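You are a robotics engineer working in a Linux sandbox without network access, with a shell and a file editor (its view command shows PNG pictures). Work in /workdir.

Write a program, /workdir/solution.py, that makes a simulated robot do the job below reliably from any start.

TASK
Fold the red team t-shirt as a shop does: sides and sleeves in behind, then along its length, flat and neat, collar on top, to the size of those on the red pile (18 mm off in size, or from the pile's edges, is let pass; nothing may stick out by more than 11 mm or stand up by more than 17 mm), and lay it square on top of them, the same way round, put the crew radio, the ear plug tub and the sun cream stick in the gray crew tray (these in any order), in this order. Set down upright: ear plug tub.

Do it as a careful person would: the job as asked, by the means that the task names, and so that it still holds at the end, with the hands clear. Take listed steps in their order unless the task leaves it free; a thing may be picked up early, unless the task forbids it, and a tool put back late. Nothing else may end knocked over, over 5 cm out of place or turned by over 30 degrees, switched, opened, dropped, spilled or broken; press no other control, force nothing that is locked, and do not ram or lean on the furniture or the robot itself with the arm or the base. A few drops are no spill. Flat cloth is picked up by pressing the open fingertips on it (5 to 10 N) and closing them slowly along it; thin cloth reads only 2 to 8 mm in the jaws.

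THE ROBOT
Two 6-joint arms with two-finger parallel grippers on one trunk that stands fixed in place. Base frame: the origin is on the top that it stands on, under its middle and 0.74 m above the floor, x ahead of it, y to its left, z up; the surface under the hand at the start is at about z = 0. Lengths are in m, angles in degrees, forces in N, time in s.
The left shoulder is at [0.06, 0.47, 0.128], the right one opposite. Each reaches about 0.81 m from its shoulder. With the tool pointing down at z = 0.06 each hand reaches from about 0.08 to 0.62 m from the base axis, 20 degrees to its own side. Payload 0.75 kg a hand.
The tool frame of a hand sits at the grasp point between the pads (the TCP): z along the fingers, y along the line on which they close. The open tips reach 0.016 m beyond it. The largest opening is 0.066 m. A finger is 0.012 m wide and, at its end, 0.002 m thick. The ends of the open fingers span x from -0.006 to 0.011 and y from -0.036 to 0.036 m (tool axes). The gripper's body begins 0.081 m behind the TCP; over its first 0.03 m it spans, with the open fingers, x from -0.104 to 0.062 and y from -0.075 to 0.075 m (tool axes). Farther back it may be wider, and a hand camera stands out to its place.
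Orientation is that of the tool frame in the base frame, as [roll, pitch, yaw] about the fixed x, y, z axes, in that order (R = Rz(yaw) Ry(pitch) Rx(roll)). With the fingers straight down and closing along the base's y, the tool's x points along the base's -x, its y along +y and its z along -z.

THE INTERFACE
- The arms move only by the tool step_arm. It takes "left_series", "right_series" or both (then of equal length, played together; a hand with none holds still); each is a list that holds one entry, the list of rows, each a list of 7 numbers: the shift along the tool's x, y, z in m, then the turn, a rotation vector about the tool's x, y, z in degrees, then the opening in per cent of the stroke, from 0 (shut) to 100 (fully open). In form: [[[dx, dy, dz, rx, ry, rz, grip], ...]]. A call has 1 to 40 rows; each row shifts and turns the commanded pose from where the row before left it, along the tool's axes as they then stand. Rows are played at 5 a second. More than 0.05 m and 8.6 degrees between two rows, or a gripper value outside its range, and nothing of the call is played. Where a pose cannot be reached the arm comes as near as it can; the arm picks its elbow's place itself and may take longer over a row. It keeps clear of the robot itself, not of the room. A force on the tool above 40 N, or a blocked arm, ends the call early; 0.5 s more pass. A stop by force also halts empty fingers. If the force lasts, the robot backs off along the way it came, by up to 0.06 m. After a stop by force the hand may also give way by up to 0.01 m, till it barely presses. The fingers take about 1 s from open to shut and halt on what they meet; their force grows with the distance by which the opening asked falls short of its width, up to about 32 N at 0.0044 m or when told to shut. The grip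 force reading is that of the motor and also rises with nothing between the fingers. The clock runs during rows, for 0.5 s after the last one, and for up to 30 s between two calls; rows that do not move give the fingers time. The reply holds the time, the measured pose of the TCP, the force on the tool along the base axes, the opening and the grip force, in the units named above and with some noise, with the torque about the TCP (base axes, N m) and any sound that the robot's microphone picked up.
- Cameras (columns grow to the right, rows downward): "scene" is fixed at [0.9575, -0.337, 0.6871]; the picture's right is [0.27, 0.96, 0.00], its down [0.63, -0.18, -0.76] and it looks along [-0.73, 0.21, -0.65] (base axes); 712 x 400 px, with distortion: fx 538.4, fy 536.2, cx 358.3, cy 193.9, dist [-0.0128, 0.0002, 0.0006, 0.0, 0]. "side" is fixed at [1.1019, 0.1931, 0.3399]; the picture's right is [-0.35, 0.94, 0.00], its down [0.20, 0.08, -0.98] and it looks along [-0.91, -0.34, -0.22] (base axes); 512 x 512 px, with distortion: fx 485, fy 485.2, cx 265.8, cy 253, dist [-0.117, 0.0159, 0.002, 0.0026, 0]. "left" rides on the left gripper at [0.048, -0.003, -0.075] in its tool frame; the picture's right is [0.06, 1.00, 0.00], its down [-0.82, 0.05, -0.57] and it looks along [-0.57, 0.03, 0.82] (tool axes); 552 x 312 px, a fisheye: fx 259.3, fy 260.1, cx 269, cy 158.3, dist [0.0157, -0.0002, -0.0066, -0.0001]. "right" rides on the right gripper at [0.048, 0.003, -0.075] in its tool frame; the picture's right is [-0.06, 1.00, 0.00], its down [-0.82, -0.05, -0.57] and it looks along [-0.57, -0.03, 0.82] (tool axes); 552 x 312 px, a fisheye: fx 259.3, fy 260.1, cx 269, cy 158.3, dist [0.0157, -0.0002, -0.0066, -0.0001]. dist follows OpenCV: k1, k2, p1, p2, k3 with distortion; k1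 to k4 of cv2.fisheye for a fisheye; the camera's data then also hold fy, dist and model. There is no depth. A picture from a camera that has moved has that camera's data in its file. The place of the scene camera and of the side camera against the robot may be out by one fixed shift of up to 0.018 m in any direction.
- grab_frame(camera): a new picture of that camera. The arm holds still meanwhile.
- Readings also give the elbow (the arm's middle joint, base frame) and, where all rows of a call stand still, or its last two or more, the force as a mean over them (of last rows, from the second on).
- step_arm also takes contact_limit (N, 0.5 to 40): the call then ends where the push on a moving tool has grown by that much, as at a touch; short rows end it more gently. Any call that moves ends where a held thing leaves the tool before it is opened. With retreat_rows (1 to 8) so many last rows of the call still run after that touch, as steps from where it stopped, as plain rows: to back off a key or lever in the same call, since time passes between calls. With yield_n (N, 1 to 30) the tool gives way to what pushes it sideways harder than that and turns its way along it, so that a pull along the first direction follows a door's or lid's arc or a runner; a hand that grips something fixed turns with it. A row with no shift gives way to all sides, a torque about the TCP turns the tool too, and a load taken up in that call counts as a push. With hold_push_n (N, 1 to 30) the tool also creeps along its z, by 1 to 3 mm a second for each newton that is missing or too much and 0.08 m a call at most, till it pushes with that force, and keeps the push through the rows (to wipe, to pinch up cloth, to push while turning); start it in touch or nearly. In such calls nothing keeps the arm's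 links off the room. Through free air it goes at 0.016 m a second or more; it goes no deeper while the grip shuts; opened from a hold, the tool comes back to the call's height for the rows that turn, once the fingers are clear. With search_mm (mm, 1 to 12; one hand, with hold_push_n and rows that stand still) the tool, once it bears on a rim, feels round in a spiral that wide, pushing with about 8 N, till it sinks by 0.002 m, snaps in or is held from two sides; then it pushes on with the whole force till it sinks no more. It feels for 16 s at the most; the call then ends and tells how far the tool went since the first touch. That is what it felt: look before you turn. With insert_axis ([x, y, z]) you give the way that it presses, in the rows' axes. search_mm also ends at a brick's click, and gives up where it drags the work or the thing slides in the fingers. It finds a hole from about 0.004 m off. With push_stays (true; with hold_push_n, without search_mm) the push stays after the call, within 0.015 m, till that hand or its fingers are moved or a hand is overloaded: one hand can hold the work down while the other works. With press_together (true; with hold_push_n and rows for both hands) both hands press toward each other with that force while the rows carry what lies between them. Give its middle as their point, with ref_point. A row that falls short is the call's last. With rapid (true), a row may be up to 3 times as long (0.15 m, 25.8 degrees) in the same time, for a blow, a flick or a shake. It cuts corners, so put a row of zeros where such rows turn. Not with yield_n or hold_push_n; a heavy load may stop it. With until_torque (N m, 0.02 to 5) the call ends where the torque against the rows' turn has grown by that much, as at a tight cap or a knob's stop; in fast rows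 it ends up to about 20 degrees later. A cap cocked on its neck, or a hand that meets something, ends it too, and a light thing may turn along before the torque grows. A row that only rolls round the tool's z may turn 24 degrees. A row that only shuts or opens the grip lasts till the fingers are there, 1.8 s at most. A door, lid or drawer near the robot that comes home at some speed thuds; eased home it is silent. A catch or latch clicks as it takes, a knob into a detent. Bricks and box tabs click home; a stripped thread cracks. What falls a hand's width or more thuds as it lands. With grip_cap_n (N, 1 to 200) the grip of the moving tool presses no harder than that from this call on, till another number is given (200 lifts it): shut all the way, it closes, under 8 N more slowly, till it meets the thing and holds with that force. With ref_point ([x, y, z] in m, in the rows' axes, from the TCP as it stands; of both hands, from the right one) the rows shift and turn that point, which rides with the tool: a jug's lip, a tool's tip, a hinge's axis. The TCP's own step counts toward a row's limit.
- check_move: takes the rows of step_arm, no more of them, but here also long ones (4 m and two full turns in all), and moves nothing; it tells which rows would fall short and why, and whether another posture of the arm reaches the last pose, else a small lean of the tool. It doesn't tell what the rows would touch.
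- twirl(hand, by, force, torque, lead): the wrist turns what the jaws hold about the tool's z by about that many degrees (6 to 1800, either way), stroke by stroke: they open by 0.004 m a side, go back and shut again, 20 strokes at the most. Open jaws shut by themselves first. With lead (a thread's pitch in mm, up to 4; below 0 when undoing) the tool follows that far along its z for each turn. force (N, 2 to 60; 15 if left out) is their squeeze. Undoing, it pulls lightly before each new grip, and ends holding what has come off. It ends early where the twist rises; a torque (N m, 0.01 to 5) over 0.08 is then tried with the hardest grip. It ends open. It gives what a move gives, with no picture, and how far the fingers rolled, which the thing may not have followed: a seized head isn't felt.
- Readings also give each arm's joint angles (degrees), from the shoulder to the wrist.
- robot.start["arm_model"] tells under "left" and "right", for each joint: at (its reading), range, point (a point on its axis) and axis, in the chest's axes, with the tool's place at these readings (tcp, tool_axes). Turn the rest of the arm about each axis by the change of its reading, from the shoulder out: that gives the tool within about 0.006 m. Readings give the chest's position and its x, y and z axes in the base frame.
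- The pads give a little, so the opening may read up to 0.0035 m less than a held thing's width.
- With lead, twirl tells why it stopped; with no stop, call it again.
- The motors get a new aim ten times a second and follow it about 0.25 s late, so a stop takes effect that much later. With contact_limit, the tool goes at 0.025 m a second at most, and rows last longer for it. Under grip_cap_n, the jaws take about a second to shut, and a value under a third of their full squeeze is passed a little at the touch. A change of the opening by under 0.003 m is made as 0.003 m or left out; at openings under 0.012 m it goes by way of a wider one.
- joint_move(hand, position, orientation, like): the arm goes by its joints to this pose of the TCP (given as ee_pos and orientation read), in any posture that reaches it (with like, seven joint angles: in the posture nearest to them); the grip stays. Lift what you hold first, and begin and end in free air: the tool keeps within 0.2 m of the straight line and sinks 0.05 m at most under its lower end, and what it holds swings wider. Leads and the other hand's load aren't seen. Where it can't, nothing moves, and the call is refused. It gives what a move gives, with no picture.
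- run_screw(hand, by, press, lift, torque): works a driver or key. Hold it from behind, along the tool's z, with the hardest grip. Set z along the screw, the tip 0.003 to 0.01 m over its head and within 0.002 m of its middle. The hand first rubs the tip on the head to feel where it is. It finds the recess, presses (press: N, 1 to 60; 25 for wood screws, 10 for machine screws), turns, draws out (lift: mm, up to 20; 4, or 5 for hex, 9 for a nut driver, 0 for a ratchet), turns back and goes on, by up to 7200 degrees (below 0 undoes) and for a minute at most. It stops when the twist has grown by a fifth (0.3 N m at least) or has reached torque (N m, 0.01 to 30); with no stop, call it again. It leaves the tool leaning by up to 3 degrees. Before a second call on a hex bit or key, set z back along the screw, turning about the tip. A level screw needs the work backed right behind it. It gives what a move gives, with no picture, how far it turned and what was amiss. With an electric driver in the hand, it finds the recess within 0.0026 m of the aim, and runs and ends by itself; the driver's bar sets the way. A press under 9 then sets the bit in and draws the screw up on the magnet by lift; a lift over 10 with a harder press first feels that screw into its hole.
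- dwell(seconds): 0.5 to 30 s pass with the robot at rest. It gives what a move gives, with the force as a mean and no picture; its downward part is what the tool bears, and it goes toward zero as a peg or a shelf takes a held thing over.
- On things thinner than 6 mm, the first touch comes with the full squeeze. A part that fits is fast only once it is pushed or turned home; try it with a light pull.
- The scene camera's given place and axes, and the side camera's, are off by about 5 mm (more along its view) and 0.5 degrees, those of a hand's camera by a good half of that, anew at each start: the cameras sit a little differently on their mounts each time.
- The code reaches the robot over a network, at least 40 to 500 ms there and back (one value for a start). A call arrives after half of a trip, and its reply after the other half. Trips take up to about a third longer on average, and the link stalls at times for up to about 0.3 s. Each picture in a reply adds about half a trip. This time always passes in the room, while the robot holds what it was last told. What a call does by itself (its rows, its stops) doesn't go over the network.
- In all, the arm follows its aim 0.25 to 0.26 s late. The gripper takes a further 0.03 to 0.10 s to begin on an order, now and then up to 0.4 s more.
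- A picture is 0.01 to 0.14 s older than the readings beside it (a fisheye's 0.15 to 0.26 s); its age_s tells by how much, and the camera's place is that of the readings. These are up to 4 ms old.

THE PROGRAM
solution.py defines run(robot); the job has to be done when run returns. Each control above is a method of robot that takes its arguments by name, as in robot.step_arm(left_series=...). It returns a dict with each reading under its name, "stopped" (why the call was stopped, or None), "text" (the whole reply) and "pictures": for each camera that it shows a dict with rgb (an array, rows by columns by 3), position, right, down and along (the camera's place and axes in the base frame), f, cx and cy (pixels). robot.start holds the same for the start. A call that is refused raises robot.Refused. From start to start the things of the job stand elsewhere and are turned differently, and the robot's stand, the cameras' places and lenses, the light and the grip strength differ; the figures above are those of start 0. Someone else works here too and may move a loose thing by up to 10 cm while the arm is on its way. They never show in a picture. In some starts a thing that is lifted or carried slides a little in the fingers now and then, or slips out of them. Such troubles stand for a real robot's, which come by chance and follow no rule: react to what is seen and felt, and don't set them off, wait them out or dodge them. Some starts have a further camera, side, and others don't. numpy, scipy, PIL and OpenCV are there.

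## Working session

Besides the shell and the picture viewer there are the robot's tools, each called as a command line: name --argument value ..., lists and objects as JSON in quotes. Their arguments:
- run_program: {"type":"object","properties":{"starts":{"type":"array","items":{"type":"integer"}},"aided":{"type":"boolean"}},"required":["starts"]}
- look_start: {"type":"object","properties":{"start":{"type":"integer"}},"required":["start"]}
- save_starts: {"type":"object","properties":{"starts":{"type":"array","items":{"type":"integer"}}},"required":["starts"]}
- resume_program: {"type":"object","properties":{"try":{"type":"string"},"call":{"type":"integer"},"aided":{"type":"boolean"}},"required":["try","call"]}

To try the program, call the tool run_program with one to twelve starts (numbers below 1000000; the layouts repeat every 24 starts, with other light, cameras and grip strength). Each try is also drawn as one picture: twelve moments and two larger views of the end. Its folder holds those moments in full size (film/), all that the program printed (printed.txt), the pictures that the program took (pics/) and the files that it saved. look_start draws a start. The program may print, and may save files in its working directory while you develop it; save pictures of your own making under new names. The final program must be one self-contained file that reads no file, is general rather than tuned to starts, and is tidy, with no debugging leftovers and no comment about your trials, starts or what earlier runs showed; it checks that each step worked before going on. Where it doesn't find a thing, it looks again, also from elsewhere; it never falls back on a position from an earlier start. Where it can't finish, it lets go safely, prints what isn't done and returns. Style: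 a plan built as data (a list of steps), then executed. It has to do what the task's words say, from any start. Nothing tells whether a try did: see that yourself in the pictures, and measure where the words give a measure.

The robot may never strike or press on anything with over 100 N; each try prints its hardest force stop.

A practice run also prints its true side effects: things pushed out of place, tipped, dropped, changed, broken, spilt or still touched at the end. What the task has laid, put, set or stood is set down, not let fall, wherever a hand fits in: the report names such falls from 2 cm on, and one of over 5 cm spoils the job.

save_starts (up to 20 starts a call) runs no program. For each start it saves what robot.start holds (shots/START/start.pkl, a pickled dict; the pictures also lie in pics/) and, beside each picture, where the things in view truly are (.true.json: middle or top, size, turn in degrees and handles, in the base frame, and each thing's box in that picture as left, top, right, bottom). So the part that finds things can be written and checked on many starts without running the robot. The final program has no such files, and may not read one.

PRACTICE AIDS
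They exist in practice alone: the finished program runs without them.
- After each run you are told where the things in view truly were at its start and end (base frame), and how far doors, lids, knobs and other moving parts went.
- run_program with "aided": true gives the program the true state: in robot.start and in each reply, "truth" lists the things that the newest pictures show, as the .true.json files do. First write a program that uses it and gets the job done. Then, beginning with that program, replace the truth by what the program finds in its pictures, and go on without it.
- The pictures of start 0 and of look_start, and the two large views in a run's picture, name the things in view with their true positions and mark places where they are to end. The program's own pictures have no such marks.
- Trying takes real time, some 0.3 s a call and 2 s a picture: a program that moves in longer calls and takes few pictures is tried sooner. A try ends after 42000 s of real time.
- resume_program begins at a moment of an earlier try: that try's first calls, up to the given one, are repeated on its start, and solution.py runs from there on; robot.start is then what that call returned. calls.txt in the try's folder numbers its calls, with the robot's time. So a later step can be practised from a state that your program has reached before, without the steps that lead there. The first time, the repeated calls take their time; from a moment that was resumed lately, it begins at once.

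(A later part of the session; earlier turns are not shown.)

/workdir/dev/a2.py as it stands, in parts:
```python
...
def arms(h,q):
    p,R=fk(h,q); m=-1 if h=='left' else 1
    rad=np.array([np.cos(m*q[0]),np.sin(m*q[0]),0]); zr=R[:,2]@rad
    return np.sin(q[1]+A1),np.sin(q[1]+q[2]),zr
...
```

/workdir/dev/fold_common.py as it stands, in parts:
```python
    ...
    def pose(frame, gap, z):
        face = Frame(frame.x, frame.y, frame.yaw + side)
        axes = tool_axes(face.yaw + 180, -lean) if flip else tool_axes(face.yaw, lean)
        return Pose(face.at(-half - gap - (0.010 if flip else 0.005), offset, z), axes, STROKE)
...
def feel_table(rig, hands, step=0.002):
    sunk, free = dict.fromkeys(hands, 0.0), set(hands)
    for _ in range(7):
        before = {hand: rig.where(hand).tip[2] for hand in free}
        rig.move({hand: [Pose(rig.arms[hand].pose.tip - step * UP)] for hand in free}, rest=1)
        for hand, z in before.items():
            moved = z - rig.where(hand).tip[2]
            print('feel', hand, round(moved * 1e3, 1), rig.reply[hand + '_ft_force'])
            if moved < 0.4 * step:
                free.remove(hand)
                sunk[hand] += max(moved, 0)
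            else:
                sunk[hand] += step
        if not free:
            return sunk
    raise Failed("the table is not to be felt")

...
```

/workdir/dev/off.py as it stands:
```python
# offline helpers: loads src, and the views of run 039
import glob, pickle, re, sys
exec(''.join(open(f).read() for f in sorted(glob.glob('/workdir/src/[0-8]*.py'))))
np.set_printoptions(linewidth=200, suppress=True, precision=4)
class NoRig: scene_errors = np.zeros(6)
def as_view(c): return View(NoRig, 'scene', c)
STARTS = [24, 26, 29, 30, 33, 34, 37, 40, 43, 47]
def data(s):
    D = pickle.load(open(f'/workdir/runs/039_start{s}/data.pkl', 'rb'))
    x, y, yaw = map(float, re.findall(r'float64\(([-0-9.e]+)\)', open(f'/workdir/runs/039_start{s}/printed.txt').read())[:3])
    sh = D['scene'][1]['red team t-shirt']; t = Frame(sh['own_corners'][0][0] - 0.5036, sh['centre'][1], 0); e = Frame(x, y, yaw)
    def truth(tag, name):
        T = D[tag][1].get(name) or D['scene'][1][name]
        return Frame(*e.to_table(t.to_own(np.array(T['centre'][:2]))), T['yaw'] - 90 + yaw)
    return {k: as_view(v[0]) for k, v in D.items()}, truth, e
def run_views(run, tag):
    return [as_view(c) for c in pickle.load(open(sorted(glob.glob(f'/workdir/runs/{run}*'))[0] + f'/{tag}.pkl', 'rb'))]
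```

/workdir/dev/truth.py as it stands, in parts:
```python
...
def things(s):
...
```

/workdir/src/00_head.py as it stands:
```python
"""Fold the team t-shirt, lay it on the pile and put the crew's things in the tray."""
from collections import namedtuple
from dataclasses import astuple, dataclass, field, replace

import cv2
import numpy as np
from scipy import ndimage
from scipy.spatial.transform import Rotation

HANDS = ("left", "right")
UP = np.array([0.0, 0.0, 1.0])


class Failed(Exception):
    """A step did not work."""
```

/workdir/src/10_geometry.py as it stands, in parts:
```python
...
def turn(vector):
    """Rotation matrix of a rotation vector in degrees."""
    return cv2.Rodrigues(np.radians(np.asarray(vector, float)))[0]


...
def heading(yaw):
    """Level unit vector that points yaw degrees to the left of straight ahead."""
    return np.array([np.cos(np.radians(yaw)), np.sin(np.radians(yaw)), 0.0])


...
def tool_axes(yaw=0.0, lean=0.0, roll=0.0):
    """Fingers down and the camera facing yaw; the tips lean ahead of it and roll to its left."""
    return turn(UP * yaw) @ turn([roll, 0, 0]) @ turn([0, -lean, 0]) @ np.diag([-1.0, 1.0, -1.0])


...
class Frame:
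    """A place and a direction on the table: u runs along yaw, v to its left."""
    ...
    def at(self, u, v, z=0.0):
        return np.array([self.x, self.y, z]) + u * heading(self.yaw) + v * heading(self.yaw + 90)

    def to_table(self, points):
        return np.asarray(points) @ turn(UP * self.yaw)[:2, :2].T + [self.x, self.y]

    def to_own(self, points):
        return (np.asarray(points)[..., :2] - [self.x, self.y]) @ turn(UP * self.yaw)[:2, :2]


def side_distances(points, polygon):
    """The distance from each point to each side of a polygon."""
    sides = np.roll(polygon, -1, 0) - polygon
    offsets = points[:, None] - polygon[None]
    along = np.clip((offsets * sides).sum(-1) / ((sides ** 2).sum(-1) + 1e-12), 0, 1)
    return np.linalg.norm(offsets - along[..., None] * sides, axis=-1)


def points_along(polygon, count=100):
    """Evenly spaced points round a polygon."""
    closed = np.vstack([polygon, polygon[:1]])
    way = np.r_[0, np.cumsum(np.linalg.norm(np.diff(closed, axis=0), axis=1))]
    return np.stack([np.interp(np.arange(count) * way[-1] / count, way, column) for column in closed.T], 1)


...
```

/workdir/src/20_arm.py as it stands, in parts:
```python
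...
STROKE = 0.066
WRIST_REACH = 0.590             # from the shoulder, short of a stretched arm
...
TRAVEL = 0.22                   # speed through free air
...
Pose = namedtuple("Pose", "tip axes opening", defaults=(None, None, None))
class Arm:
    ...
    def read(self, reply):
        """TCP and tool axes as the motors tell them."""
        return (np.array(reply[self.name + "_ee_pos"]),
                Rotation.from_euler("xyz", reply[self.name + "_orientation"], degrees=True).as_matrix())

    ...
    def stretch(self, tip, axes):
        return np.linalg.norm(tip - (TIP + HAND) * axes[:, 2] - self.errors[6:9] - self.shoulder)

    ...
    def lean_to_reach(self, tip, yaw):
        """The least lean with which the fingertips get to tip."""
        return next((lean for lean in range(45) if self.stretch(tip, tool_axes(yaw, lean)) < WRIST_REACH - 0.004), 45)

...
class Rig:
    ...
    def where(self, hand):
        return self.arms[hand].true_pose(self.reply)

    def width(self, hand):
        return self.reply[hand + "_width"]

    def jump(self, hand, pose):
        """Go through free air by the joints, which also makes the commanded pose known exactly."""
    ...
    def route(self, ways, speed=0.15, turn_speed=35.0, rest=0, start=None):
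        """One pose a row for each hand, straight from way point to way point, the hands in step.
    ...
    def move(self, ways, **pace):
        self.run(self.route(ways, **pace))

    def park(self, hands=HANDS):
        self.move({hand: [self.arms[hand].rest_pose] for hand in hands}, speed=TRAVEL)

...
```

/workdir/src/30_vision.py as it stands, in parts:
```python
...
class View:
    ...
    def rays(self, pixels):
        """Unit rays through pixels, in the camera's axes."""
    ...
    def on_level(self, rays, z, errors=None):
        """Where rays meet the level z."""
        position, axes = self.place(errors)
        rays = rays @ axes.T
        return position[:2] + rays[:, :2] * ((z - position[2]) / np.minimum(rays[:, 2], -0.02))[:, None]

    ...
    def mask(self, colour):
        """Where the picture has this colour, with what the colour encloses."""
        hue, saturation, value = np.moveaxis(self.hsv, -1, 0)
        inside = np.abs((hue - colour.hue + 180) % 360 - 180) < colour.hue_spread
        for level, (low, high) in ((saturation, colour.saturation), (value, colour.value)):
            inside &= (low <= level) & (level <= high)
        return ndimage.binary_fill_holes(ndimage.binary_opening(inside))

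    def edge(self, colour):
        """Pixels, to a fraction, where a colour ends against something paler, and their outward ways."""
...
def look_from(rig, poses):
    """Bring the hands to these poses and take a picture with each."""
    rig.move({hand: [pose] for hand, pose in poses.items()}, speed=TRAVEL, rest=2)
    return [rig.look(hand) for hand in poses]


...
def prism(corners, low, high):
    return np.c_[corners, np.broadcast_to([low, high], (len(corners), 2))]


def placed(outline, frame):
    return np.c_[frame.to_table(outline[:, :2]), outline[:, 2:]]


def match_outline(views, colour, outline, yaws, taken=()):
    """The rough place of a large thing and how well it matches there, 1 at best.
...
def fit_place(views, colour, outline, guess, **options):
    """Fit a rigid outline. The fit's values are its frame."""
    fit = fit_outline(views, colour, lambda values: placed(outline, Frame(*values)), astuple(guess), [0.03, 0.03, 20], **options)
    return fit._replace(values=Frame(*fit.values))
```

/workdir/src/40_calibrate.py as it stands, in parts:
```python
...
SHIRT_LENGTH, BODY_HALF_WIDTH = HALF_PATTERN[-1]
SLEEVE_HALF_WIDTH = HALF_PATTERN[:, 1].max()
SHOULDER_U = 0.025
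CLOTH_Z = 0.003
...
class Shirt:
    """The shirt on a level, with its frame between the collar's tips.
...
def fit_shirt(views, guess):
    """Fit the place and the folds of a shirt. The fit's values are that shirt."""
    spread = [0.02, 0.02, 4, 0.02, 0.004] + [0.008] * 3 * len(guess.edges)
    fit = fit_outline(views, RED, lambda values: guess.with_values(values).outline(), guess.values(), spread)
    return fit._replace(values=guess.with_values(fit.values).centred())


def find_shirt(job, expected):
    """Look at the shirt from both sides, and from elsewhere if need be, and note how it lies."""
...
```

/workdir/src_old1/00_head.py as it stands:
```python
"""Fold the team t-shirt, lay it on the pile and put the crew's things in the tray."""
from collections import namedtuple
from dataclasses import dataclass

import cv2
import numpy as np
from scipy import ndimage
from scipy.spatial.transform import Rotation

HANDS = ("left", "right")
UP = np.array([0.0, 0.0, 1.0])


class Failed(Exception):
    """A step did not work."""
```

```bash
cd /workdir; cat > src/50_fold.py <<'E'
# ---------------------------------------------------------------- folding

FOLDED_LENGTH = 0.240
FOLD_LINE = 0.097               # of a side fold from the shirt's axis; the folds spread a little afterwards
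STRIP_Y = 0.035                 # where both hands reach the folded shirt well
CREEP = 0.016                   # how far a fold ends beyond the fingertips that laid it
CLOTH_IN_JAWS = 0.002


def in_turn(points):
    """Way points that name both hands' poses, as one way for each hand."""
    return {hand: [point[hand] for point in points] for hand in points[0]}


def closing(pose, sink=0.0):
    """Rows that shut the fingers slowly. The hand stirs a little, so that no row waits for the fingers."""
    rows = [pose._replace(opening=opening) for opening in np.arange(pose.opening - 0.007, 0.0125, -0.007)]
    rows = [row._replace(tip=row.tip - sink * UP * (i + 1) / len(rows)) for i, row in enumerate(rows)]
    return rows + [rows[-1]._replace(opening=0, tip=rows[-1].tip + 0.0002 * (-1) ** i * UP) for i in range(4)]


def check_held(rig, least=CLOTH_IN_JAWS):
    for hand in HANDS:
        if rig.width(hand) < least:
            raise Failed(f"the {hand} hand has lost the shirt")


def pinch(rig, grips, opening):
    """Press the open fingertips on the cloth and close them slowly along it, harder if that brings up nothing."""
    rig.move({hand: [Pose(grip.tip + 0.10 * UP, grip.axes, opening)] for hand, grip in grips.items()}, speed=TRAVEL)
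    for depth in (0.008, 0.012, 0.017):
        rig.move({hand: [Pose(grip.tip + 0.022 * UP, None, opening)] for hand, grip in grips.items()}, speed=0.2, rest=1)
        rows = rig.route({hand: [Pose(grip.tip - depth * UP)] for hand, grip in grips.items()}, speed=0.05, rest=1)
        rows = {hand: poses + closing(poses[-1]) for hand, poses in rows.items()}
        rig.run(rig.route({hand: [Pose(grip.tip + 0.008 * UP)] for hand, grip in grips.items()}, speed=0.05, rest=1, start=rows))
        grips = {hand: grip for hand, grip in grips.items() if rig.width(hand) < CLOTH_IN_JAWS}
        if not grips:
            return
    raise Failed("the cloth does not come up between the fingers")


def leave_fold(rig, outward):
    """Let go of a fold that has been laid down, away from the cloth."""
    rig.move({hand: [Pose(arm.pose.tip + away * outward + rise * UP, None, opening)
                     for away, rise, opening in ((0.004, 0, 0.019), (0.012, 0, 0.026), (0.022, 0.006, None),
                                                 (0.03, 0.03, None), (0.025, 0.12, None))]
              for hand, arm in rig.arms.items()}, speed=0.12)
    rig.park()


def fold_side(job, side):
    """Lift the fold line at shoulder and hem till side and sleeve hang, then lay the line outward over them."""
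    rig, shirt, frame = job.rig, job.shirt, job.shirt.frame
    shoulder_u, hem_u = 0.055, SHIRT_LENGTH - 0.039
    line = np.full(2, FOLD_LINE)
    if -side in shirt.edges:
        line += np.clip(FOLD_LINE + 0.003 - shirt.edge(-side, [shoulder_u, hem_u]), -0.008, 0.008)
        drag = side * (STRIP_Y - frame.y) - CREEP
    else:
        drag = -side * frame.y
    drag = max(drag, 0.005)
    flap = [SLEEVE_HALF_WIDTH, BODY_HALF_WIDTH] - line
    height, travel = flap + [0.012, 0.03], flap + [0.022, 0.06]
    hands = HANDS[::-side]      # at the shoulder, at the hem
    spots = [frame.at(u, side * v, CLOTH_Z) for u, v in zip((shoulder_u, hem_u), line)]
    leans = [rig.arms[hand].lean_to_reach(spot, frame.yaw) for hand, spot in zip(hands, spots)]

    def taut(inward, z, slack, roll):
        """Both hands, with the fold line stretched between them."""
        v = side * (line - inward)
        run = np.sqrt((hem_u - shoulder_u + 0.003) ** 2 - (v[1] - v[0]) ** 2 - (z[1] - z[0]) ** 2)
        tilt, yaw = np.degrees(np.arctan2([z[0] - z[1], v[1] - v[0]], run)) + [0, frame.yaw]
        return {hands[0]: Pose(frame.at(hem_u + slack - run, v[0], z[0]), tool_axes(yaw, leans[0] - tilt)),
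                hands[1]: Pose(frame.at(hem_u + slack, v[1], z[1]), tool_axes(yaw, leans[1] - tilt / 2, -side * roll))}

    pinch(rig, {hand: Pose(spot, tool_axes(frame.yaw, lean)) for hand, spot, lean in zip(hands, spots, leans)}, 0.036)
    up = [taut((travel - drag) * share ** 1.6, 0.011 + (height - 0.011) * share, 0.005 * share, 30 * share)
          for share in (0.2, 0.45, 0.72, 1)]
    down = [taut(travel * (1 - out) - drag, height + (0.013 - height) * sunk, 0.005 * (1 - out), 30 * min(1, 2.4 - 2 * out))
            for out, sunk in ((0.12, 0.14), (0.4, 0.62), (0.6, 0.76), (0.8, 0.88), (1, 1))]
    rig.move(in_turn(up), speed=0.17, rest=1)
    check_held(rig)
    rig.move(in_turn(down), speed=0.15)
    check_held(rig)
    leave_fold(rig, heading(frame.yaw + side * 90))
    moved = Frame(*frame.at(0, side * (drag + CREEP))[:2], frame.yaw)
    find_shirt(job, replace(shirt, frame=moved, edges={**shirt.edges, side: np.linspace(*line, 3) + 0.003}))


# The stroke that lays the upper half over the lower one: the fold's way along the shirt, and its height.
LENGTH_STROKE = [(-0.015, 0.05), (-0.07, 0.115), (-0.14, 0.16), (-0.21, 0.175), (-0.04, 0.165), (0.08, 0.13),
                 (0.17, 0.058), (0.21, 0.02)]


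def fold_length(job):
    """Lift the shirt across its middle and carry that line over the lower half, which ends up behind."""
    rig, shirt, frame = job.rig, job.shirt, job.shirt.frame

    def both(along, z, spread):
        return {hand: Pose(frame.at(FOLDED_LENGTH + along, arm.side * (shirt.edge(arm.side, FOLDED_LENGTH) - 0.028 + spread), z),
                           tool_axes(frame.yaw - 90 * arm.side, 25)) for hand, arm in rig.arms.items()}

    pinch(rig, both(0, CLOTH_Z + 0.002, 0), 0.04)
    rig.move(in_turn([both(along, z, 0.002) for along, z in LENGTH_STROKE]), speed=0.17)
    check_held(rig)
    leave_fold(rig, heading(frame.yaw))
    moved = Frame(*frame.at(LENGTH_STROKE[-1][0] + CREEP, 0)[:2], frame.yaw)
    edges = {side: shirt.edge(side, np.linspace(SHOULDER_U, FOLDED_LENGTH, 3)) + 0.004 for side in shirt.edges}
    find_shirt(job, Shirt(moved, FOLDED_LENGTH, edges))


# ---------------------------------------------------------------- carrying the folded shirt

GRIP_TO_FOLD = 0.168            # the hands hold it this far from the cross fold, where both halves lie
SCOOP_OPENING = 0.05
BOTH_HALVES = 0.005
WAITING_PLACE = Frame(0.165, -0.035, 0)     # of the hands' line, clear of the way of the pile


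def side_axes(arm, yaw, roll):
    return tool_axes(yaw, 0, -arm.side * roll)


def feel_table(rig):
    """Lower both hands in small steps till they bear on the table. Gives how far each had to go."""
    step, sunk, free = 0.002, dict.fromkeys(HANDS, 0.0), list(HANDS)
    for _ in range(8):
        before = {hand: rig.where(hand).tip[2] for hand in free}
        rig.move({hand: [Pose(rig.arms[hand].pose.tip - step * UP)] for hand in free}, rest=1)
        for hand, z in before.items():
            moved = z - rig.where(hand).tip[2]
            sunk[hand] += step if moved > 0.4 * step else max(moved, 0)
            if moved <= 0.4 * step:
                free.remove(hand)
        if not free:
            return sunk
    raise Failed("the table is not to be felt")


def leave_sides(rig, yaw):
    """Draw the fingers out from the sides of the folded shirt."""
    rig.move({hand: [Pose(arm.pose.tip + away * heading(yaw + arm.side * 90) + rise * UP, None, opening)
                     for away, rise, opening in ((0, 0.001, 0.022), (0.008, 0.003, 0.03), (0.055, 0.005, None),
                                                 (0.06, 0.08, None))]
              for hand, arm in rig.arms.items()}, speed=0.12)


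def scoop(job, roll):
    """Slide a finger under each side of the folded shirt and close on both halves.

    Gives the hands' line and a function for the hands' poses with that line elsewhere.
    """
    rig = job.rig
    for under in (0.016, 0.024):
        shirt = job.shirt
        u = shirt.length - GRIP_TO_FOLD
        line = Frame(*shirt.frame.at(u, 0)[:2], shirt.frame.yaw)

        def lower_finger(arm, outside, z):
            axes = side_axes(arm, line.yaw, roll)
            spot = line.at(0, arm.side * (shirt.edge(arm.side, u) + outside), z)
            return Pose(spot - arm.side * axes[:, 1] * SCOOP_OPENING / 2, axes, SCOOP_OPENING)

        rig.move({hand: [lower_finger(arm, *point) for point in ((0.035, 0.10), (0.022, 0.02), (0.022, 0.004))]
                  for hand, arm in rig.arms.items()}, speed=0.2, rest=2)
        glide = {hand: 0.007 - sunk for hand, sunk in feel_table(rig).items()}
        rows = rig.route({hand: [lower_finger(arm, outside, glide[hand] + rise)
                                 for outside, rise in ((0.025, 0.005), (0.014, 0.002), (0.004, 0), (-under, 0))]
                          for hand, arm in rig.arms.items()}, speed=0.055, rest=2)
        rig.run({hand: poses + closing(poses[-1], sink=0.005) for hand, poses in rows.items()})
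        if min(rig.width(hand) for hand in HANDS) >= BOTH_HALVES:
            across = {hand: line.to_own(rig.where(hand).tip)[1] + 0.003 * arm.side for hand, arm in rig.arms.items()}
            return line, lambda frame, along, z, roll: {
                hand: Pose(frame.at(along, across[hand], z), side_axes(arm, frame.yaw, roll), 0)
                for hand, arm in rig.arms.items()}
        leave_sides(rig, line.yaw)
        find_shirt(job, shirt)
    raise Failed("the fingers do not get under both halves of the shirt")


def draw_back(job):
    """Slide the folded shirt toward the robot, to make room for the pile."""
    rig, goal = job.rig, WAITING_PLACE
    line, hold = scoop(job, 35)
    rig.move(in_turn([hold(line, -0.02, 0.025, 42), hold(goal, 0.4 * (line.x - goal.x), 0.025, 42),
                      hold(goal, 0.02, 0.025, 42), hold(goal, 0, 0.015, 42)]), speed=0.12)
    check_held(rig)
    leave_sides(rig, goal.yaw)
    find_shirt(job, replace(job.shirt, frame=Frame(*goal.at(GRIP_TO_FOLD - job.shirt.length, 0)[:2], goal.yaw)))
    rig.park()


E
cat > src/60_pile.py <<'E'
# ---------------------------------------------------------------- the pile
# The pile stands where only the left hand reaches. It is pushed to where both do, and back afterwards.

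PILE_OUTLINE = prism([(-0.111, 0.094), (-0.088, 0.104), (0.02, 0.104), (0.110, 0.093), (0.116, 0.02), (0.106, -0.096),
                      (-0.04, -0.105), (-0.090, -0.104), (-0.100, -0.089), (-0.119, -0.089)], 0.008, 0.031)
PILE_HEIGHT = 0.041
PILE_FACES = {1: -96, -1: 91}   # the way in which a push on its left or right side moves it
PILE_LOOKS = [(0.26, 0.45, 0.28, 0), (0.28, 0.28, 0.28, -10), (0.32, 0.58, 0.26, 10)]
LAY_ROLL = 50


def look_over(rig, frame):
    return look_from(rig, {"left": Pose(frame.at(-0.08, 0, 0.28), tool_axes(frame.yaw, -15), STROKE)})


def find_pile(job, outline=PILE_OUTLINE):
    """Look down on the pile where it is thought to be, or else search for it."""
    rig = job.rig
    taken = [] if job.shirt.level else [job.shirt.outline()]
    for look in [None] * bool(job.pile) + PILE_LOOKS:
        guess = job.pile
        if look:
            views = look_from(rig, {"left": Pose(np.array(look[:3]), tool_axes(look[3], -10), STROKE)})
            guess, score = match_outline(views, RED, outline, range(-45, 46, 5), taken)
            if score < 0.45:
                continue
        fit = fit_place(look_over(rig, guess), RED, outline, guess)
        if fit.seen > 0.6:
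            job.pile = fit.values
            return job.pile
    raise Failed("the pile is not to be seen")


def note_pile(job):
    job.pile_home = find_pile(job)
    job.rig.park(["left"])


def pushed_along(pile, side, length, bends, count=12):
    """The frames of the pile under a push on one side, with the way's bend (1/m) going from one value to another."""
    share = np.linspace(0, 1, count + 1)
    yaws = pile.yaw + np.degrees(length * (bends[0] * share + (bends[1] - bends[0]) * share ** 2 / 2))
    way = np.radians((yaws[1:] + yaws[:-1]) / 2 + PILE_FACES[side])
    x, y = np.cumsum(np.c_[[pile.x, pile.y], np.stack([np.cos(way), np.sin(way)]) * length / count], 1)
    return [Frame(*values) for values in zip(x, y, yaws)]


def push_pile(job, side, cost, share=1.0):
    """Push the pile with the open fingertips along the way whose end has the least cost, or that share of it."""
    rig, bends = job.rig, np.arange(-4, 4.1, 0.5)

    def effort(way):
        return cost(pushed_along(job.pile, side, way[0], way[1:])[-1]) + way[0] * (1 + (way[1:] ** 2).sum() / 8)

    starts = [np.array([length, first, last]) for length in np.arange(0.02, 0.4, 0.04) for first in bends[::2] for last in bends[::2]]
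    way = optimize.minimize(effort, min(starts, key=effort), bounds=[(0, 0.4), (-4, 4), (-4, 4)], method="Nelder-Mead").x
    length, first, last = share * way[0], way[1], way[1] + share * (way[2] - way[1])
    frames = pushed_along(job.pile, side, length, (first, last))

    def at_face(frame, bend, gap, z):
        spot = frame.at(-0.012 * side * bend, side * 0.102, z) - (0.005 + gap) * heading(frame.yaw + PILE_FACES[side])
        return Pose(spot, tool_axes(frame.yaw + PILE_FACES[side], 38), STROKE)

    rig.move({"left": [at_face(frames[0], first, 0.035, 0.14), at_face(frames[0], first, 0.025, 0.005)]}, speed=0.2)
    gaps = -PUSH_LAG * np.minimum(1, np.linspace(0, length, len(frames)) / 0.03)
    rows = rig.route({"left": [at_face(frames[0], first, 0, 0.005)]}, speed=0.08)
    poses = [at_face(*values, 0.005) for values in zip(frames, np.linspace(first, last, len(frames)), gaps)]
    rig.run(rig.route({"left": poses[1:]}, speed=0.08, start=rows))
    rig.move({"left": [at_face(frames[-1], last, 0.02, 0.012), at_face(frames[-1], last, 0.035, 0.14)]}, speed=0.2)
    job.pile = frames[-1]


PUSH_LAG = 0.012


def out_of_reach(rig, pile):
    """How far the right hand would fall short in laying the shirt on a pile there."""
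    arm = rig.arms["right"]
    axes = side_axes(arm, pile.yaw, LAY_ROLL + 14)
    return max(arm.stretch(pile.at(u, -0.072, PILE_HEIGHT + z), axes) for u, z in ((0.115, 0.19), (-0.055, 0.015))) - WRIST_REACH


def fetch_pile(job):
    rig = job.rig
    job.pile_home = find_pile(job)
    scooping_hand = WAITING_PLACE.to_table([(-0.05, 0.1), (-0.05, 0.24), (0.035, 0.24), (0.06, 0.1)])
    keep_clear = np.vstack([points_along(job.shirt.outline()[:, :2], 40), points_along(scooping_hand, 20)])

    def cost(pile):
        room = (np.abs(pile.to_own(keep_clear)) - [0.12, 0.105]).max(1).min()
        return 100 * (max(0, out_of_reach(rig, pile) + 0.008) + max(0, 0.02 - room)) + (pile.yaw + 22) ** 2 / 1000

    for _ in range(4):
        if out_of_reach(rig, job.pile) < 0.004:
            return rig.park(["left"])
        push_pile(job, 1, cost)
        find_pile(job)
    raise Failed("the pile does not come within reach of the right hand")


# The hands' way down onto the pile: how far back they have gone and how high they are, as shares of the hanging length.
LAYING_ARC = [(0.0, 0.90), (0.1, 0.84), (0.45, 0.72), (0.78, 0.46), (0.97, 0.2), (1.03, 0.0)]


def lay_on_pile(job):
    """Carry the shirt hanging, stand its fold on the pile's far edge and lay it back from there."""
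    rig, pile = job.rig, job.pile
    find_shirt(job, job.shirt)
    line, hold = scoop(job, 38)
    far = job.shirt.length / 2
    rig.move(in_turn([hold(line, along, z, 42) for along, z in ((0, 0.04), (0.02, 0.10), (0.08, 0.18), (0.14, 0.24))]
                     + [hold(pile, far - 0.008, PILE_HEIGHT + GRIP_TO_FOLD + 0.025, LAY_ROLL)]), speed=0.17, rest=3)
    check_held(rig)
    rig.move(in_turn([hold(pile, far - 0.008 * (1 - min(back, 1)) - GRIP_TO_FOLD * back,
                           PILE_HEIGHT + 0.015 + (GRIP_TO_FOLD - 0.015) * up, LAY_ROLL) for back, up in LAYING_ARC]), speed=0.12)
    check_held(rig)
    leave_sides(rig, pile.yaw)
    rig.park(["right"])
    job.shirt = replace(job.shirt, frame=Frame(*pile.at(-far, 0)[:2], pile.yaw), level=PILE_HEIGHT)
    fit = fit_shirt(look_over(rig, pile), job.shirt)
    job.shirt = fit.values
    corners = pile.to_own(job.shirt.outline())
    if fit.seen < 0.5 or np.abs(np.r_[corners.max(0), -corners.min(0)] - [0.122, 0.1075] * 2).max() > 0.018:
        raise Failed("the shirt does not lie square on the pile")


def return_pile(job):
    home = job.pile_home
    outline = PILE_OUTLINE
    if job.shirt.level:
        outline = np.c_[job.pile.to_own(job.shirt.outline()), job.shirt.outline()[:, 2:]]

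    def cost(pile):
        return (np.hypot(pile.x - home.x, pile.y - home.y) / 0.01) ** 2 + ((pile.yaw - home.yaw) / 4) ** 2

    for _ in range(4):
        left = (home.at(0, 0) - job.pile.at(0, 0)) @ heading(job.pile.yaw + 90)
        if left < 0.006:
            break
        push_pile(job, -1, cost, 0.6 if left > 0.12 else 1)
        find_pile(job, outline)
    job.rig.park(["left"])
    if np.hypot(job.pile.x - home.x, job.pile.y - home.y) > 0.04 or abs(job.pile.yaw - home.yaw) > 25:
        raise Failed("the pile is not back in its place")


E
cat > src/70_tray.py <<'E'
# ---------------------------------------------------------------- the things for the tray

# grip_z: of the fingertips over the thing's foot; slot: its place in the tray, whose u points away from the robot.
Thing = namedtuple("Thing", "name colour outline height width grip_z force slot")


def rounded_box(half_length, half_width, corner):
    return np.array([(u * (half_length - corner * a), v * (half_width - corner * b))
                     for u, v in ((1, 1), (1, -1), (-1, -1), (-1, 1)) for a, b in ((1, 0), (0, 1))[::u * v]])


def circle(radius):
    return radius * np.array([heading(-angle)[:2] for angle in range(0, 360, 15)])


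STICK = Thing("sun cream stick", ORANGE, prism(circle(0.0188), 0, 0.05), 0.07, 0.036, 0.024, 12, (-0.048, -0.048))
TUB = Thing("ear plug tub", BLUE, prism(circle(0.0218), 0, 0.032), 0.045, 0.042, 0.014, 12, (0.042, -0.044))
RADIO = Thing("crew radio", YELLOW, prism(rounded_box(0.045, 0.026, 0.006), 0.003, 0.024), 0.03, 0.052, 0.006, 18, (0, 0.032))
THINGS = (STICK, TUB, RADIO)
TRAY_OUTLINE = prism(rounded_box(0.089, 0.089, 0.008), 0.026, 0.03)
TRAY_HEIGHT, TRAY_FLOOR, TRAY_INSIDE = 0.03, 0.004, 0.085
TRAY_LOOKS = [(0.26, -0.35, 0.28, 0, -10), (0.40, -0.30, 0.26, 0, 0), (0.30, -0.15, 0.28, 0, -10),
              (0.32, -0.50, 0.28, 0, -10), (0.44, -0.48, 0.24, 80, 0), (0.16, -0.30, 0.26, 0, -10)]


def is_round(thing):
    return thing is not RADIO


def look_round(rig):
    """Views of the right half of the table, from one place after another."""
    for x, y, z, yaw, lean in TRAY_LOOKS:
        yield look_from(rig, {"right": Pose(np.array([x, y, z]), tool_axes(yaw, lean))})


def find_tray(job):
    for views in look_round(job.rig):
        rough, score = match_outline(views, GRAY, TRAY_OUTLINE, range(-45, 45, 5))
        fit = fit_place(views, GRAY, TRAY_OUTLINE, rough)
        if score > 0.45 and fit.seen > 0.55:
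            job.tray = fit.values
            return views
    raise Failed("the tray is not to be seen")


def spot_thing(views, thing):
    """Where the thing stands in these views, or None."""
    view, fits = views[-1], []
    labels, count = ndimage.label(view.mask(thing.colour))
    for label in range(1, count + 1):
        points = view.on_level(view.rays(np.argwhere(labels == label)[:, ::-1]), thing.outline[0, 2:].mean())
        middle = points.mean(0)
        if len(points) < 25 or np.ptp(points, axis=0).max() > 0.14 or np.linalg.norm(middle - [0.3, -0.3]) > 0.45:
            continue
        for yaw in (0,) if is_round(thing) else (-45, 0, 45, 90):
            fits.append(fit_place(views, thing.colour, thing.outline, Frame(*middle, yaw), near_side_only=is_round(thing)))
    fits = [fit for fit in fits if fit.misfit < 1.5 and fit.seen > (0.25 if is_round(thing) else 0.5)]
    return max(fits, key=lambda fit: fit.seen).values if fits else None


def note_things(job, views):
    for thing in THINGS:
        job.places[thing.name] = spot_thing(views, thing) or job.places.get(thing.name)


def find_thing(job, thing):
    """Look for the thing from one place after another."""
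    for views in look_round(job.rig):
        job.places[thing.name] = None
        note_things(job, views)
        if job.places[thing.name]:
            return job.places[thing.name]
    raise Failed(f"the {thing.name} is not to be seen standing anywhere")


def in_tray(job, thing, place):
    return np.abs(job.tray.to_own(placed(thing.outline, place))).max() < TRAY_INSIDE + 0.003


def obstacles(job, thing):
    """The outline on the table and the height of the tray and of the other things."""
    return [(placed(TRAY_OUTLINE, job.tray)[:, :2], TRAY_HEIGHT)] + [
        (placed(other.outline, job.places[other.name])[:, :2], other.height + TRAY_FLOOR)
        for other in THINGS if other is not thing and job.places.get(other.name)]


def hand_yaw(job, thing, place):
    """The yaw at which the open fingers have most room round the thing at this place."""
    if not is_round(thing):
        return (place.yaw + 70) % 180 - 70

    def room(yaw):
        fingers = Frame(place.x, place.y, yaw).to_table([(0, 0.04), (0, -0.04)])
        return min(0.025, *(side_distances(fingers, outline).min() for outline, _ in obstacles(job, thing)))
    return max(range(-60, 91, 10), key=lambda yaw: room(yaw) - abs(yaw - 15) / 1e4)


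def take(job, thing, place):
    """Grip the thing, once a last look from right above has it where it was. Gives the hand's lean, or None."""
    rig, arm = job.rig, job.rig.arms["right"]
    for _ in range(4):
        yaw = hand_yaw(job, thing, place)
        lean = arm.lean_to_reach(place.at(0, 0, 0.10), yaw)
        above = Pose(place.at(0, 0, max(thing.height + 0.035, 0.085)) - 0.03 * heading(yaw), tool_axes(yaw, lean), STROKE)
        rig.move({"right": [above._replace(tip=above.tip + 0.04 * UP)]}, speed=TRAVEL)
        views = look_from(rig, {"right": above})
        expected, place = place, spot_thing(views, thing)
        if not place:
            return None
        note_things(job, views)
        if np.hypot(place.x - expected.x, place.y - expected.y) < 0.012:
            break
    yaw = yaw if is_round(thing) else hand_yaw(job, thing, place)
    floor = TRAY_FLOOR if in_tray(job, thing, place) else 0
    grip = Pose(place.at(0, 0, floor + thing.grip_z) + 0.002 * heading(yaw), tool_axes(yaw, lean), STROKE)
    rig.move({"right": [grip._replace(tip=grip.tip + (thing.height + 0.012 - thing.grip_z) * UP), grip]}, speed=0.07, rest=1)
    rig.run({"right": [grip._replace(opening=0)] * 3}, grip_cap_n=thing.force)
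    return grip._replace(tip=grip.tip - floor * UP, opening=0) if holds(rig, thing) else None


def holds(rig, thing):
    return -0.007 < rig.width("right") - thing.width < 0.005


def set_down(job, thing, place, grip):
    """Carry the thing just high enough to its slot, and stand it on the tray's floor."""
    rig = job.rig
    slot = Frame(*job.tray.at(*thing.slot)[:2], job.tray.yaw)
    turned = hand_yaw(job, thing, slot) - np.degrees(np.arctan2(-grip.axes[0, 1], grip.axes[1, 1]))
    rotation = turn(UP * turned)
    goal = Pose(slot.at(0, 0, TRAY_FLOOR) + rotation @ (grip.tip - place.at(0, 0)), rotation @ grip.axes, 0)
    way = np.linspace(place.at(0, 0), slot.at(0, 0), 20)[:, :2]
    reach = 0.05 if is_round(thing) else 0.075
    lift = 0.014 + max([TRAY_HEIGHT] + [height for outline, height in obstacles(job, thing)
                                        if side_distances(way, outline).min() < reach])
    rig.move({"right": [grip._replace(tip=grip.tip + lift * UP)]}, speed=0.08)
    rig.move({"right": [goal._replace(tip=goal.tip + (lift - TRAY_FLOOR) * UP)]}, speed=0.12, rest=1)
    if not holds(rig, thing):
        return
    rig.move({"right": [goal._replace(tip=goal.tip - 0.002 * UP)]}, speed=0.05, rest=2)
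    rig.move({"right": [Pose(None, None, min(thing.width + 0.014, STROKE))]}, rest=2)


def raise_hand(rig, hand):
    """Open the fingers and go straight up."""
    rig.move({hand: [Pose(None, None, max(rig.arms[hand].pose.opening, min(rig.width(hand) + 0.014, STROKE)))]}, rest=2)
    tip = rig.arms[hand].pose.tip
    rig.move({hand: [Pose(np.array([*tip[:2], max(tip[2], 0.13)])), Pose(None, None, STROKE)]}, speed=0.12)


def put_in_tray(job, thing):
    rig = job.rig
    for _ in range(6):
        note_things(job, find_tray(job))
        place = find_thing(job, thing)
        if in_tray(job, thing, place):
            return
        try:
            grip = take(job, thing, place)
            if grip:
                set_down(job, thing, job.places[thing.name], grip)
        except Failed as trouble:
            print(f"{thing.name}: {trouble}; trying again")
            raise_hand(rig, "right")
            rig.jump("right", rig.arms["right"].rest_pose)
        raise_hand(rig, "right")
    raise Failed(f"the {thing.name} does not stay in the fingers or in the tray")


def check_tray(job):
    for thing in THINGS:
        put_in_tray(job, thing)


E
cat > src/80_plan.py <<'E'
# ---------------------------------------------------------------- the plan

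@dataclass
class Job:
    """The robot and what has been seen of the things."""
    rig: Rig
    shirt: Shirt = None
    pile: Frame = None
    pile_home: Frame = None
    tray: Frame = None
    places: dict = field(default_factory=dict)


Step = namedtuple("Step", "name what action arguments needs")

PLAN = [
    Step("shirt", "find the open shirt", find_open_shirt, (), None),
    Step("pile", "find the pile", note_pile, (), "shirt"),
    Step("right", "fold the right side and sleeve in behind", fold_side, (-1,), "pile"),
    Step("left", "fold the left side and sleeve in behind", fold_side, (1,), "right"),
    Step("length", "fold the shirt along its length", fold_length, (), "left"),
    Step("back", "draw the folded shirt back", draw_back, (), "length"),
    Step("fetch", "bring the pile within reach of both hands", fetch_pile, (), "back"),
    Step("lay", "lay the shirt square on the pile", lay_on_pile, (), "fetch"),
    Step("return", "push the pile back to its place", return_pile, (), "back"),
    Step("stick", "put the sun cream stick in the tray", put_in_tray, (STICK,), "shirt"),
    Step("tub", "stand the ear plug tub in the tray", put_in_tray, (TUB,), "shirt"),
    Step("radio", "put the crew radio in the tray", put_in_tray, (RADIO,), "shirt"),
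    Step("tray", "see that all three are in the tray", check_tray, (), "shirt"),
]


E
sed -i 's/^from scipy import ndimage$/from scipy import ndimage, optimize/' src/00_head.py
cat > dev/a13.py <<'E'
exec(open('/workdir/dev/off.py').read())
import time
def err(F,T): return np.round(np.r_[1e3*T.to_own(F.at(0,0)),(F.yaw-T.yaw+90)%180-90],1) if F else None
for s in STARTS:
    V,truth,e=data(s); t=time.time(); print('start',s)
    for tag in ('s0','s1','s2'):
        R,score=match_outline([V[tag]],GRAY,TRAY_OUTLINE,range(-45,45,5)); f=fit_place([V[tag]],GRAY,TRAY_OUTLINE,R); T=truth(tag,'gray crew tray')
        print('  tray',tag,round(score,2),err(f.values,T),f'{f.misfit:.1f} {f.seen:.2f}',end=' | ')
    print()
    for th,k in ((STICK,'stick'),(TUB,'tub'),(RADIO,'radio')):
        out=[]
        for tag in ('s0','s1','s2',k+'1',k+'2'):
            T=truth(tag,th.name)
            if th is RADIO: T=Frame(*T.at(0.013,0)[:2],T.yaw)
            else: T.yaw=0
            x=err(spot_thing([V[tag]],th),T); out.append(str(x if x is None or th is RADIO else x[:2]))
        print('  ',k,*out)
    print('  ',round(time.time()-t,1))
E
python3 dev/a13.py
```

```text
start 24
  tray s0 0.82 [-1.9  0.8  0.2] 1.1 0.75 |   tray s1 0.39 [-2.6  1.6 -0.4] 0.2 0.48 |   tray s2 0.53 [-1.9 -8.8 -0.2] 0.6 0.59 | 
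   stick None [ 0.4 -1.4] None None [-0.8  1.6]
   tub [1.8 2.1] [1.4 1.8] [-0.1  4.6] [0.7 1.1] [0.3 1.6]
   radio [-0.   1.5  0.3] [ 1.2  1.4 -2.5] [0.4 2.8 1.6] [0.9 0.8 0.4] [1.2 0.9 0.3]
   0.9
start 26
  tray s0 0.85 [-2.1  1.3  0.4] 0.9 0.77 |   tray s1 0.42 [-4.1  0.2  0.2] 0.7 0.41 |   tray s2 0.76 [-3.   2.8 -0.2] 0.6 0.82 | 
   stick None None None None [-1.7  2.3]
   tub [0.5 0.4] [-1.3  0.2] None [-0.6  1.5] None
   radio [-0.3  2.3 -0.2] [-1.1  1.6  0.1] [-2.1  4.5  0.2] [-0.6  0.8  0.1] [0.2 1.1 0.1]
   0.9
start 29
  tray s0 0.88 [-1.8  0.3 -0.1] 0.7 0.90 |   tray s1 0.38 [-3.1  0.4  0.3] 0.3 0.46 |   tray s2 0.61 [ 0.3 -1.9 -0.8] 0.9 0.75 | 
   stick None None [1.4 3.3] [1.3 0.9] [-0.6  2.3]
   tub [ 0.9 -0.3] [-0.3 -0.5] [1.3 2.2] [0.1 0.5] None
   radio [-2.1  1.4  0.4] [-1.1  1.4  0.3] None [ 0.4  1.1 -0. ] [ 0.7  1.5 -0.1]
   0.9
start 30
  tray s0 0.88 [-1.6  1.4  0.4] 0.6 0.89 |   tray s1 0.39 [-3.7  0.9  0.2] 0.3 0.48 |   tray s2 0.66 [-2.7  1.  -0.5] 1.4 0.77 | 
   stick None None [-0.8  4. ] [0.4 1.3] [-1.5  2.1]
   tub [1.2 1.4] [-1.1  1.3] [-1.2  4.3] [-0.4  1. ] [-1.3  1. ]
   radio [0.1 2.3 0.1] [-0.2  1.4 -0. ] [-0.6  3.5 -0.8] [-1.  -0.1 -0. ] [ 0.9 -0.2 -0.1]
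   0.9
start 33
  tray s0 0.87 [-3.9  0.3 -0.5] 0.6 0.82 |   tray s1 0.61 [-3.7  0.9 -0.2] 0.4 0.62 |   tray s2 0.73 [-1.9 -8.1  0. ] 0.5 0.56 | 
   stick None None None None [-0.1  1.7]
   tub [ 0.4 -0.7] [-0.7 -0.4] [-0.3  2.4] [-0.1  0. ] [-0.8  0.6]
   radio [-5.   0.3  1. ] [-4.9  1.1  0.3] None [1.3 0.7 0.4] [1.  0.9 0.4]
   0.8
start 34
  tray s0 0.87 [-2.5  1.1  0.2] 0.5 0.79 |   tray s1 0.4 [-3.4  0.3  0.6] 0.5 0.48 |   tray s2 0.66 [-3.  -0.6 -0.1] 0.9 0.78 | 
   stick None None [0.9 2.6] None [-1.4  1.7]
   tub [1.7 0.7] [-0.5  0.9] [-1.3  4.3] [0.5 0.4] [-0.6  0.4]
   radio [-2.1  3.  -0.4] [-0.6  2.8 -0. ] [-0.1  5.8 -1. ] [-0.1  1.3 -0.3] [ 0.4  1.4 -0.3]
   0.9
start 37
  tray s0 0.91 [-2.8  0.5 -0.2] 0.7 0.83 |   tray s1 0.61 [-2.7  0.6 -0. ] 0.3 0.58 |   tray s2 0.76 [-2.2 -0.6  0.1] 1.1 0.81 | 
   stick None None None None [0.3 1. ]
   tub [2.2 2. ] [1.  0.9] [0.5 3.8] [0.  0.8] [-0.3  1.1]
   radio [-0.5  1.4  0.1] [-0.8  1.8 -0.5] [0.2 3.5 0.7] [ 0.4  1.  -0.5] [ 0.4  1.  -0.5]
   1.0
start 40
  tray s0 0.86 [-2.2 -1.1 -0.9] 1.1 0.75 |   tray s1 0.38 [-2.7 -1.7 -0.1] 0.3 0.34 |   tray s2 0.62 [-0.5 -0.7 -1.1] 0.6 0.78 | 
   stick None [-0.5 -2.9] [-0.8  2. ] None [0.4 0.3]
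   tub [-0.  -0.3] [-0.3 -0.1] [-0.   1.8] [-0.1  0.3] [-0.6  0.6]
   radio None [0.5 0.9 0.1] [-1.1  1.8 -2.4] [-0.3  0.1 -0.2] [ 0.3  0.7 -0.1]
   0.9
start 43
  tray s0 0.87 [-3.5 -0.1 -0.2] 0.7 0.75 |   tray s1 0.62 [-3.4  0.4 -0. ] 0.6 0.56 |   tray s2 0.72 [-1.8  0.4 -0.1] 0.5 0.81 | 
   stick None None [0.8 2.4] None [-1.1  2. ]
   tub [0.1 0.3] [-0.7  0.3] [-0.1  3.2] [-0.4  0.9] [-0.7  1.4]
   radio [-5.4  1.  -0.3] None [ 0.1  3.1 -0.3] [-0.3  0.9 -0.2] [ 0.7  1.2 -0.3]
   0.8
start 47
  tray s0 0.81 [-4.5  1.5 -0.1] 0.7 0.82 |   tray s1 0.56 [-3.7  1.6  0. ] 0.3 0.59 |   tray s2 0.63 [-3.  -7.5 -0. ] 0.3 0.58 | 
   stick None None None [-0.2  0.2] [-2.1  1.2]
   tub [1.3 0.3] [-0.2  0.6] [-0.3  3.8] [-0.6  0.4] None
   radio [-3.6  1.5 -1.8] None [-1.2  4.2 -0.8] [-0.7  0.3  0.5] [-0.9  0.4  0.4]
   0.9
```

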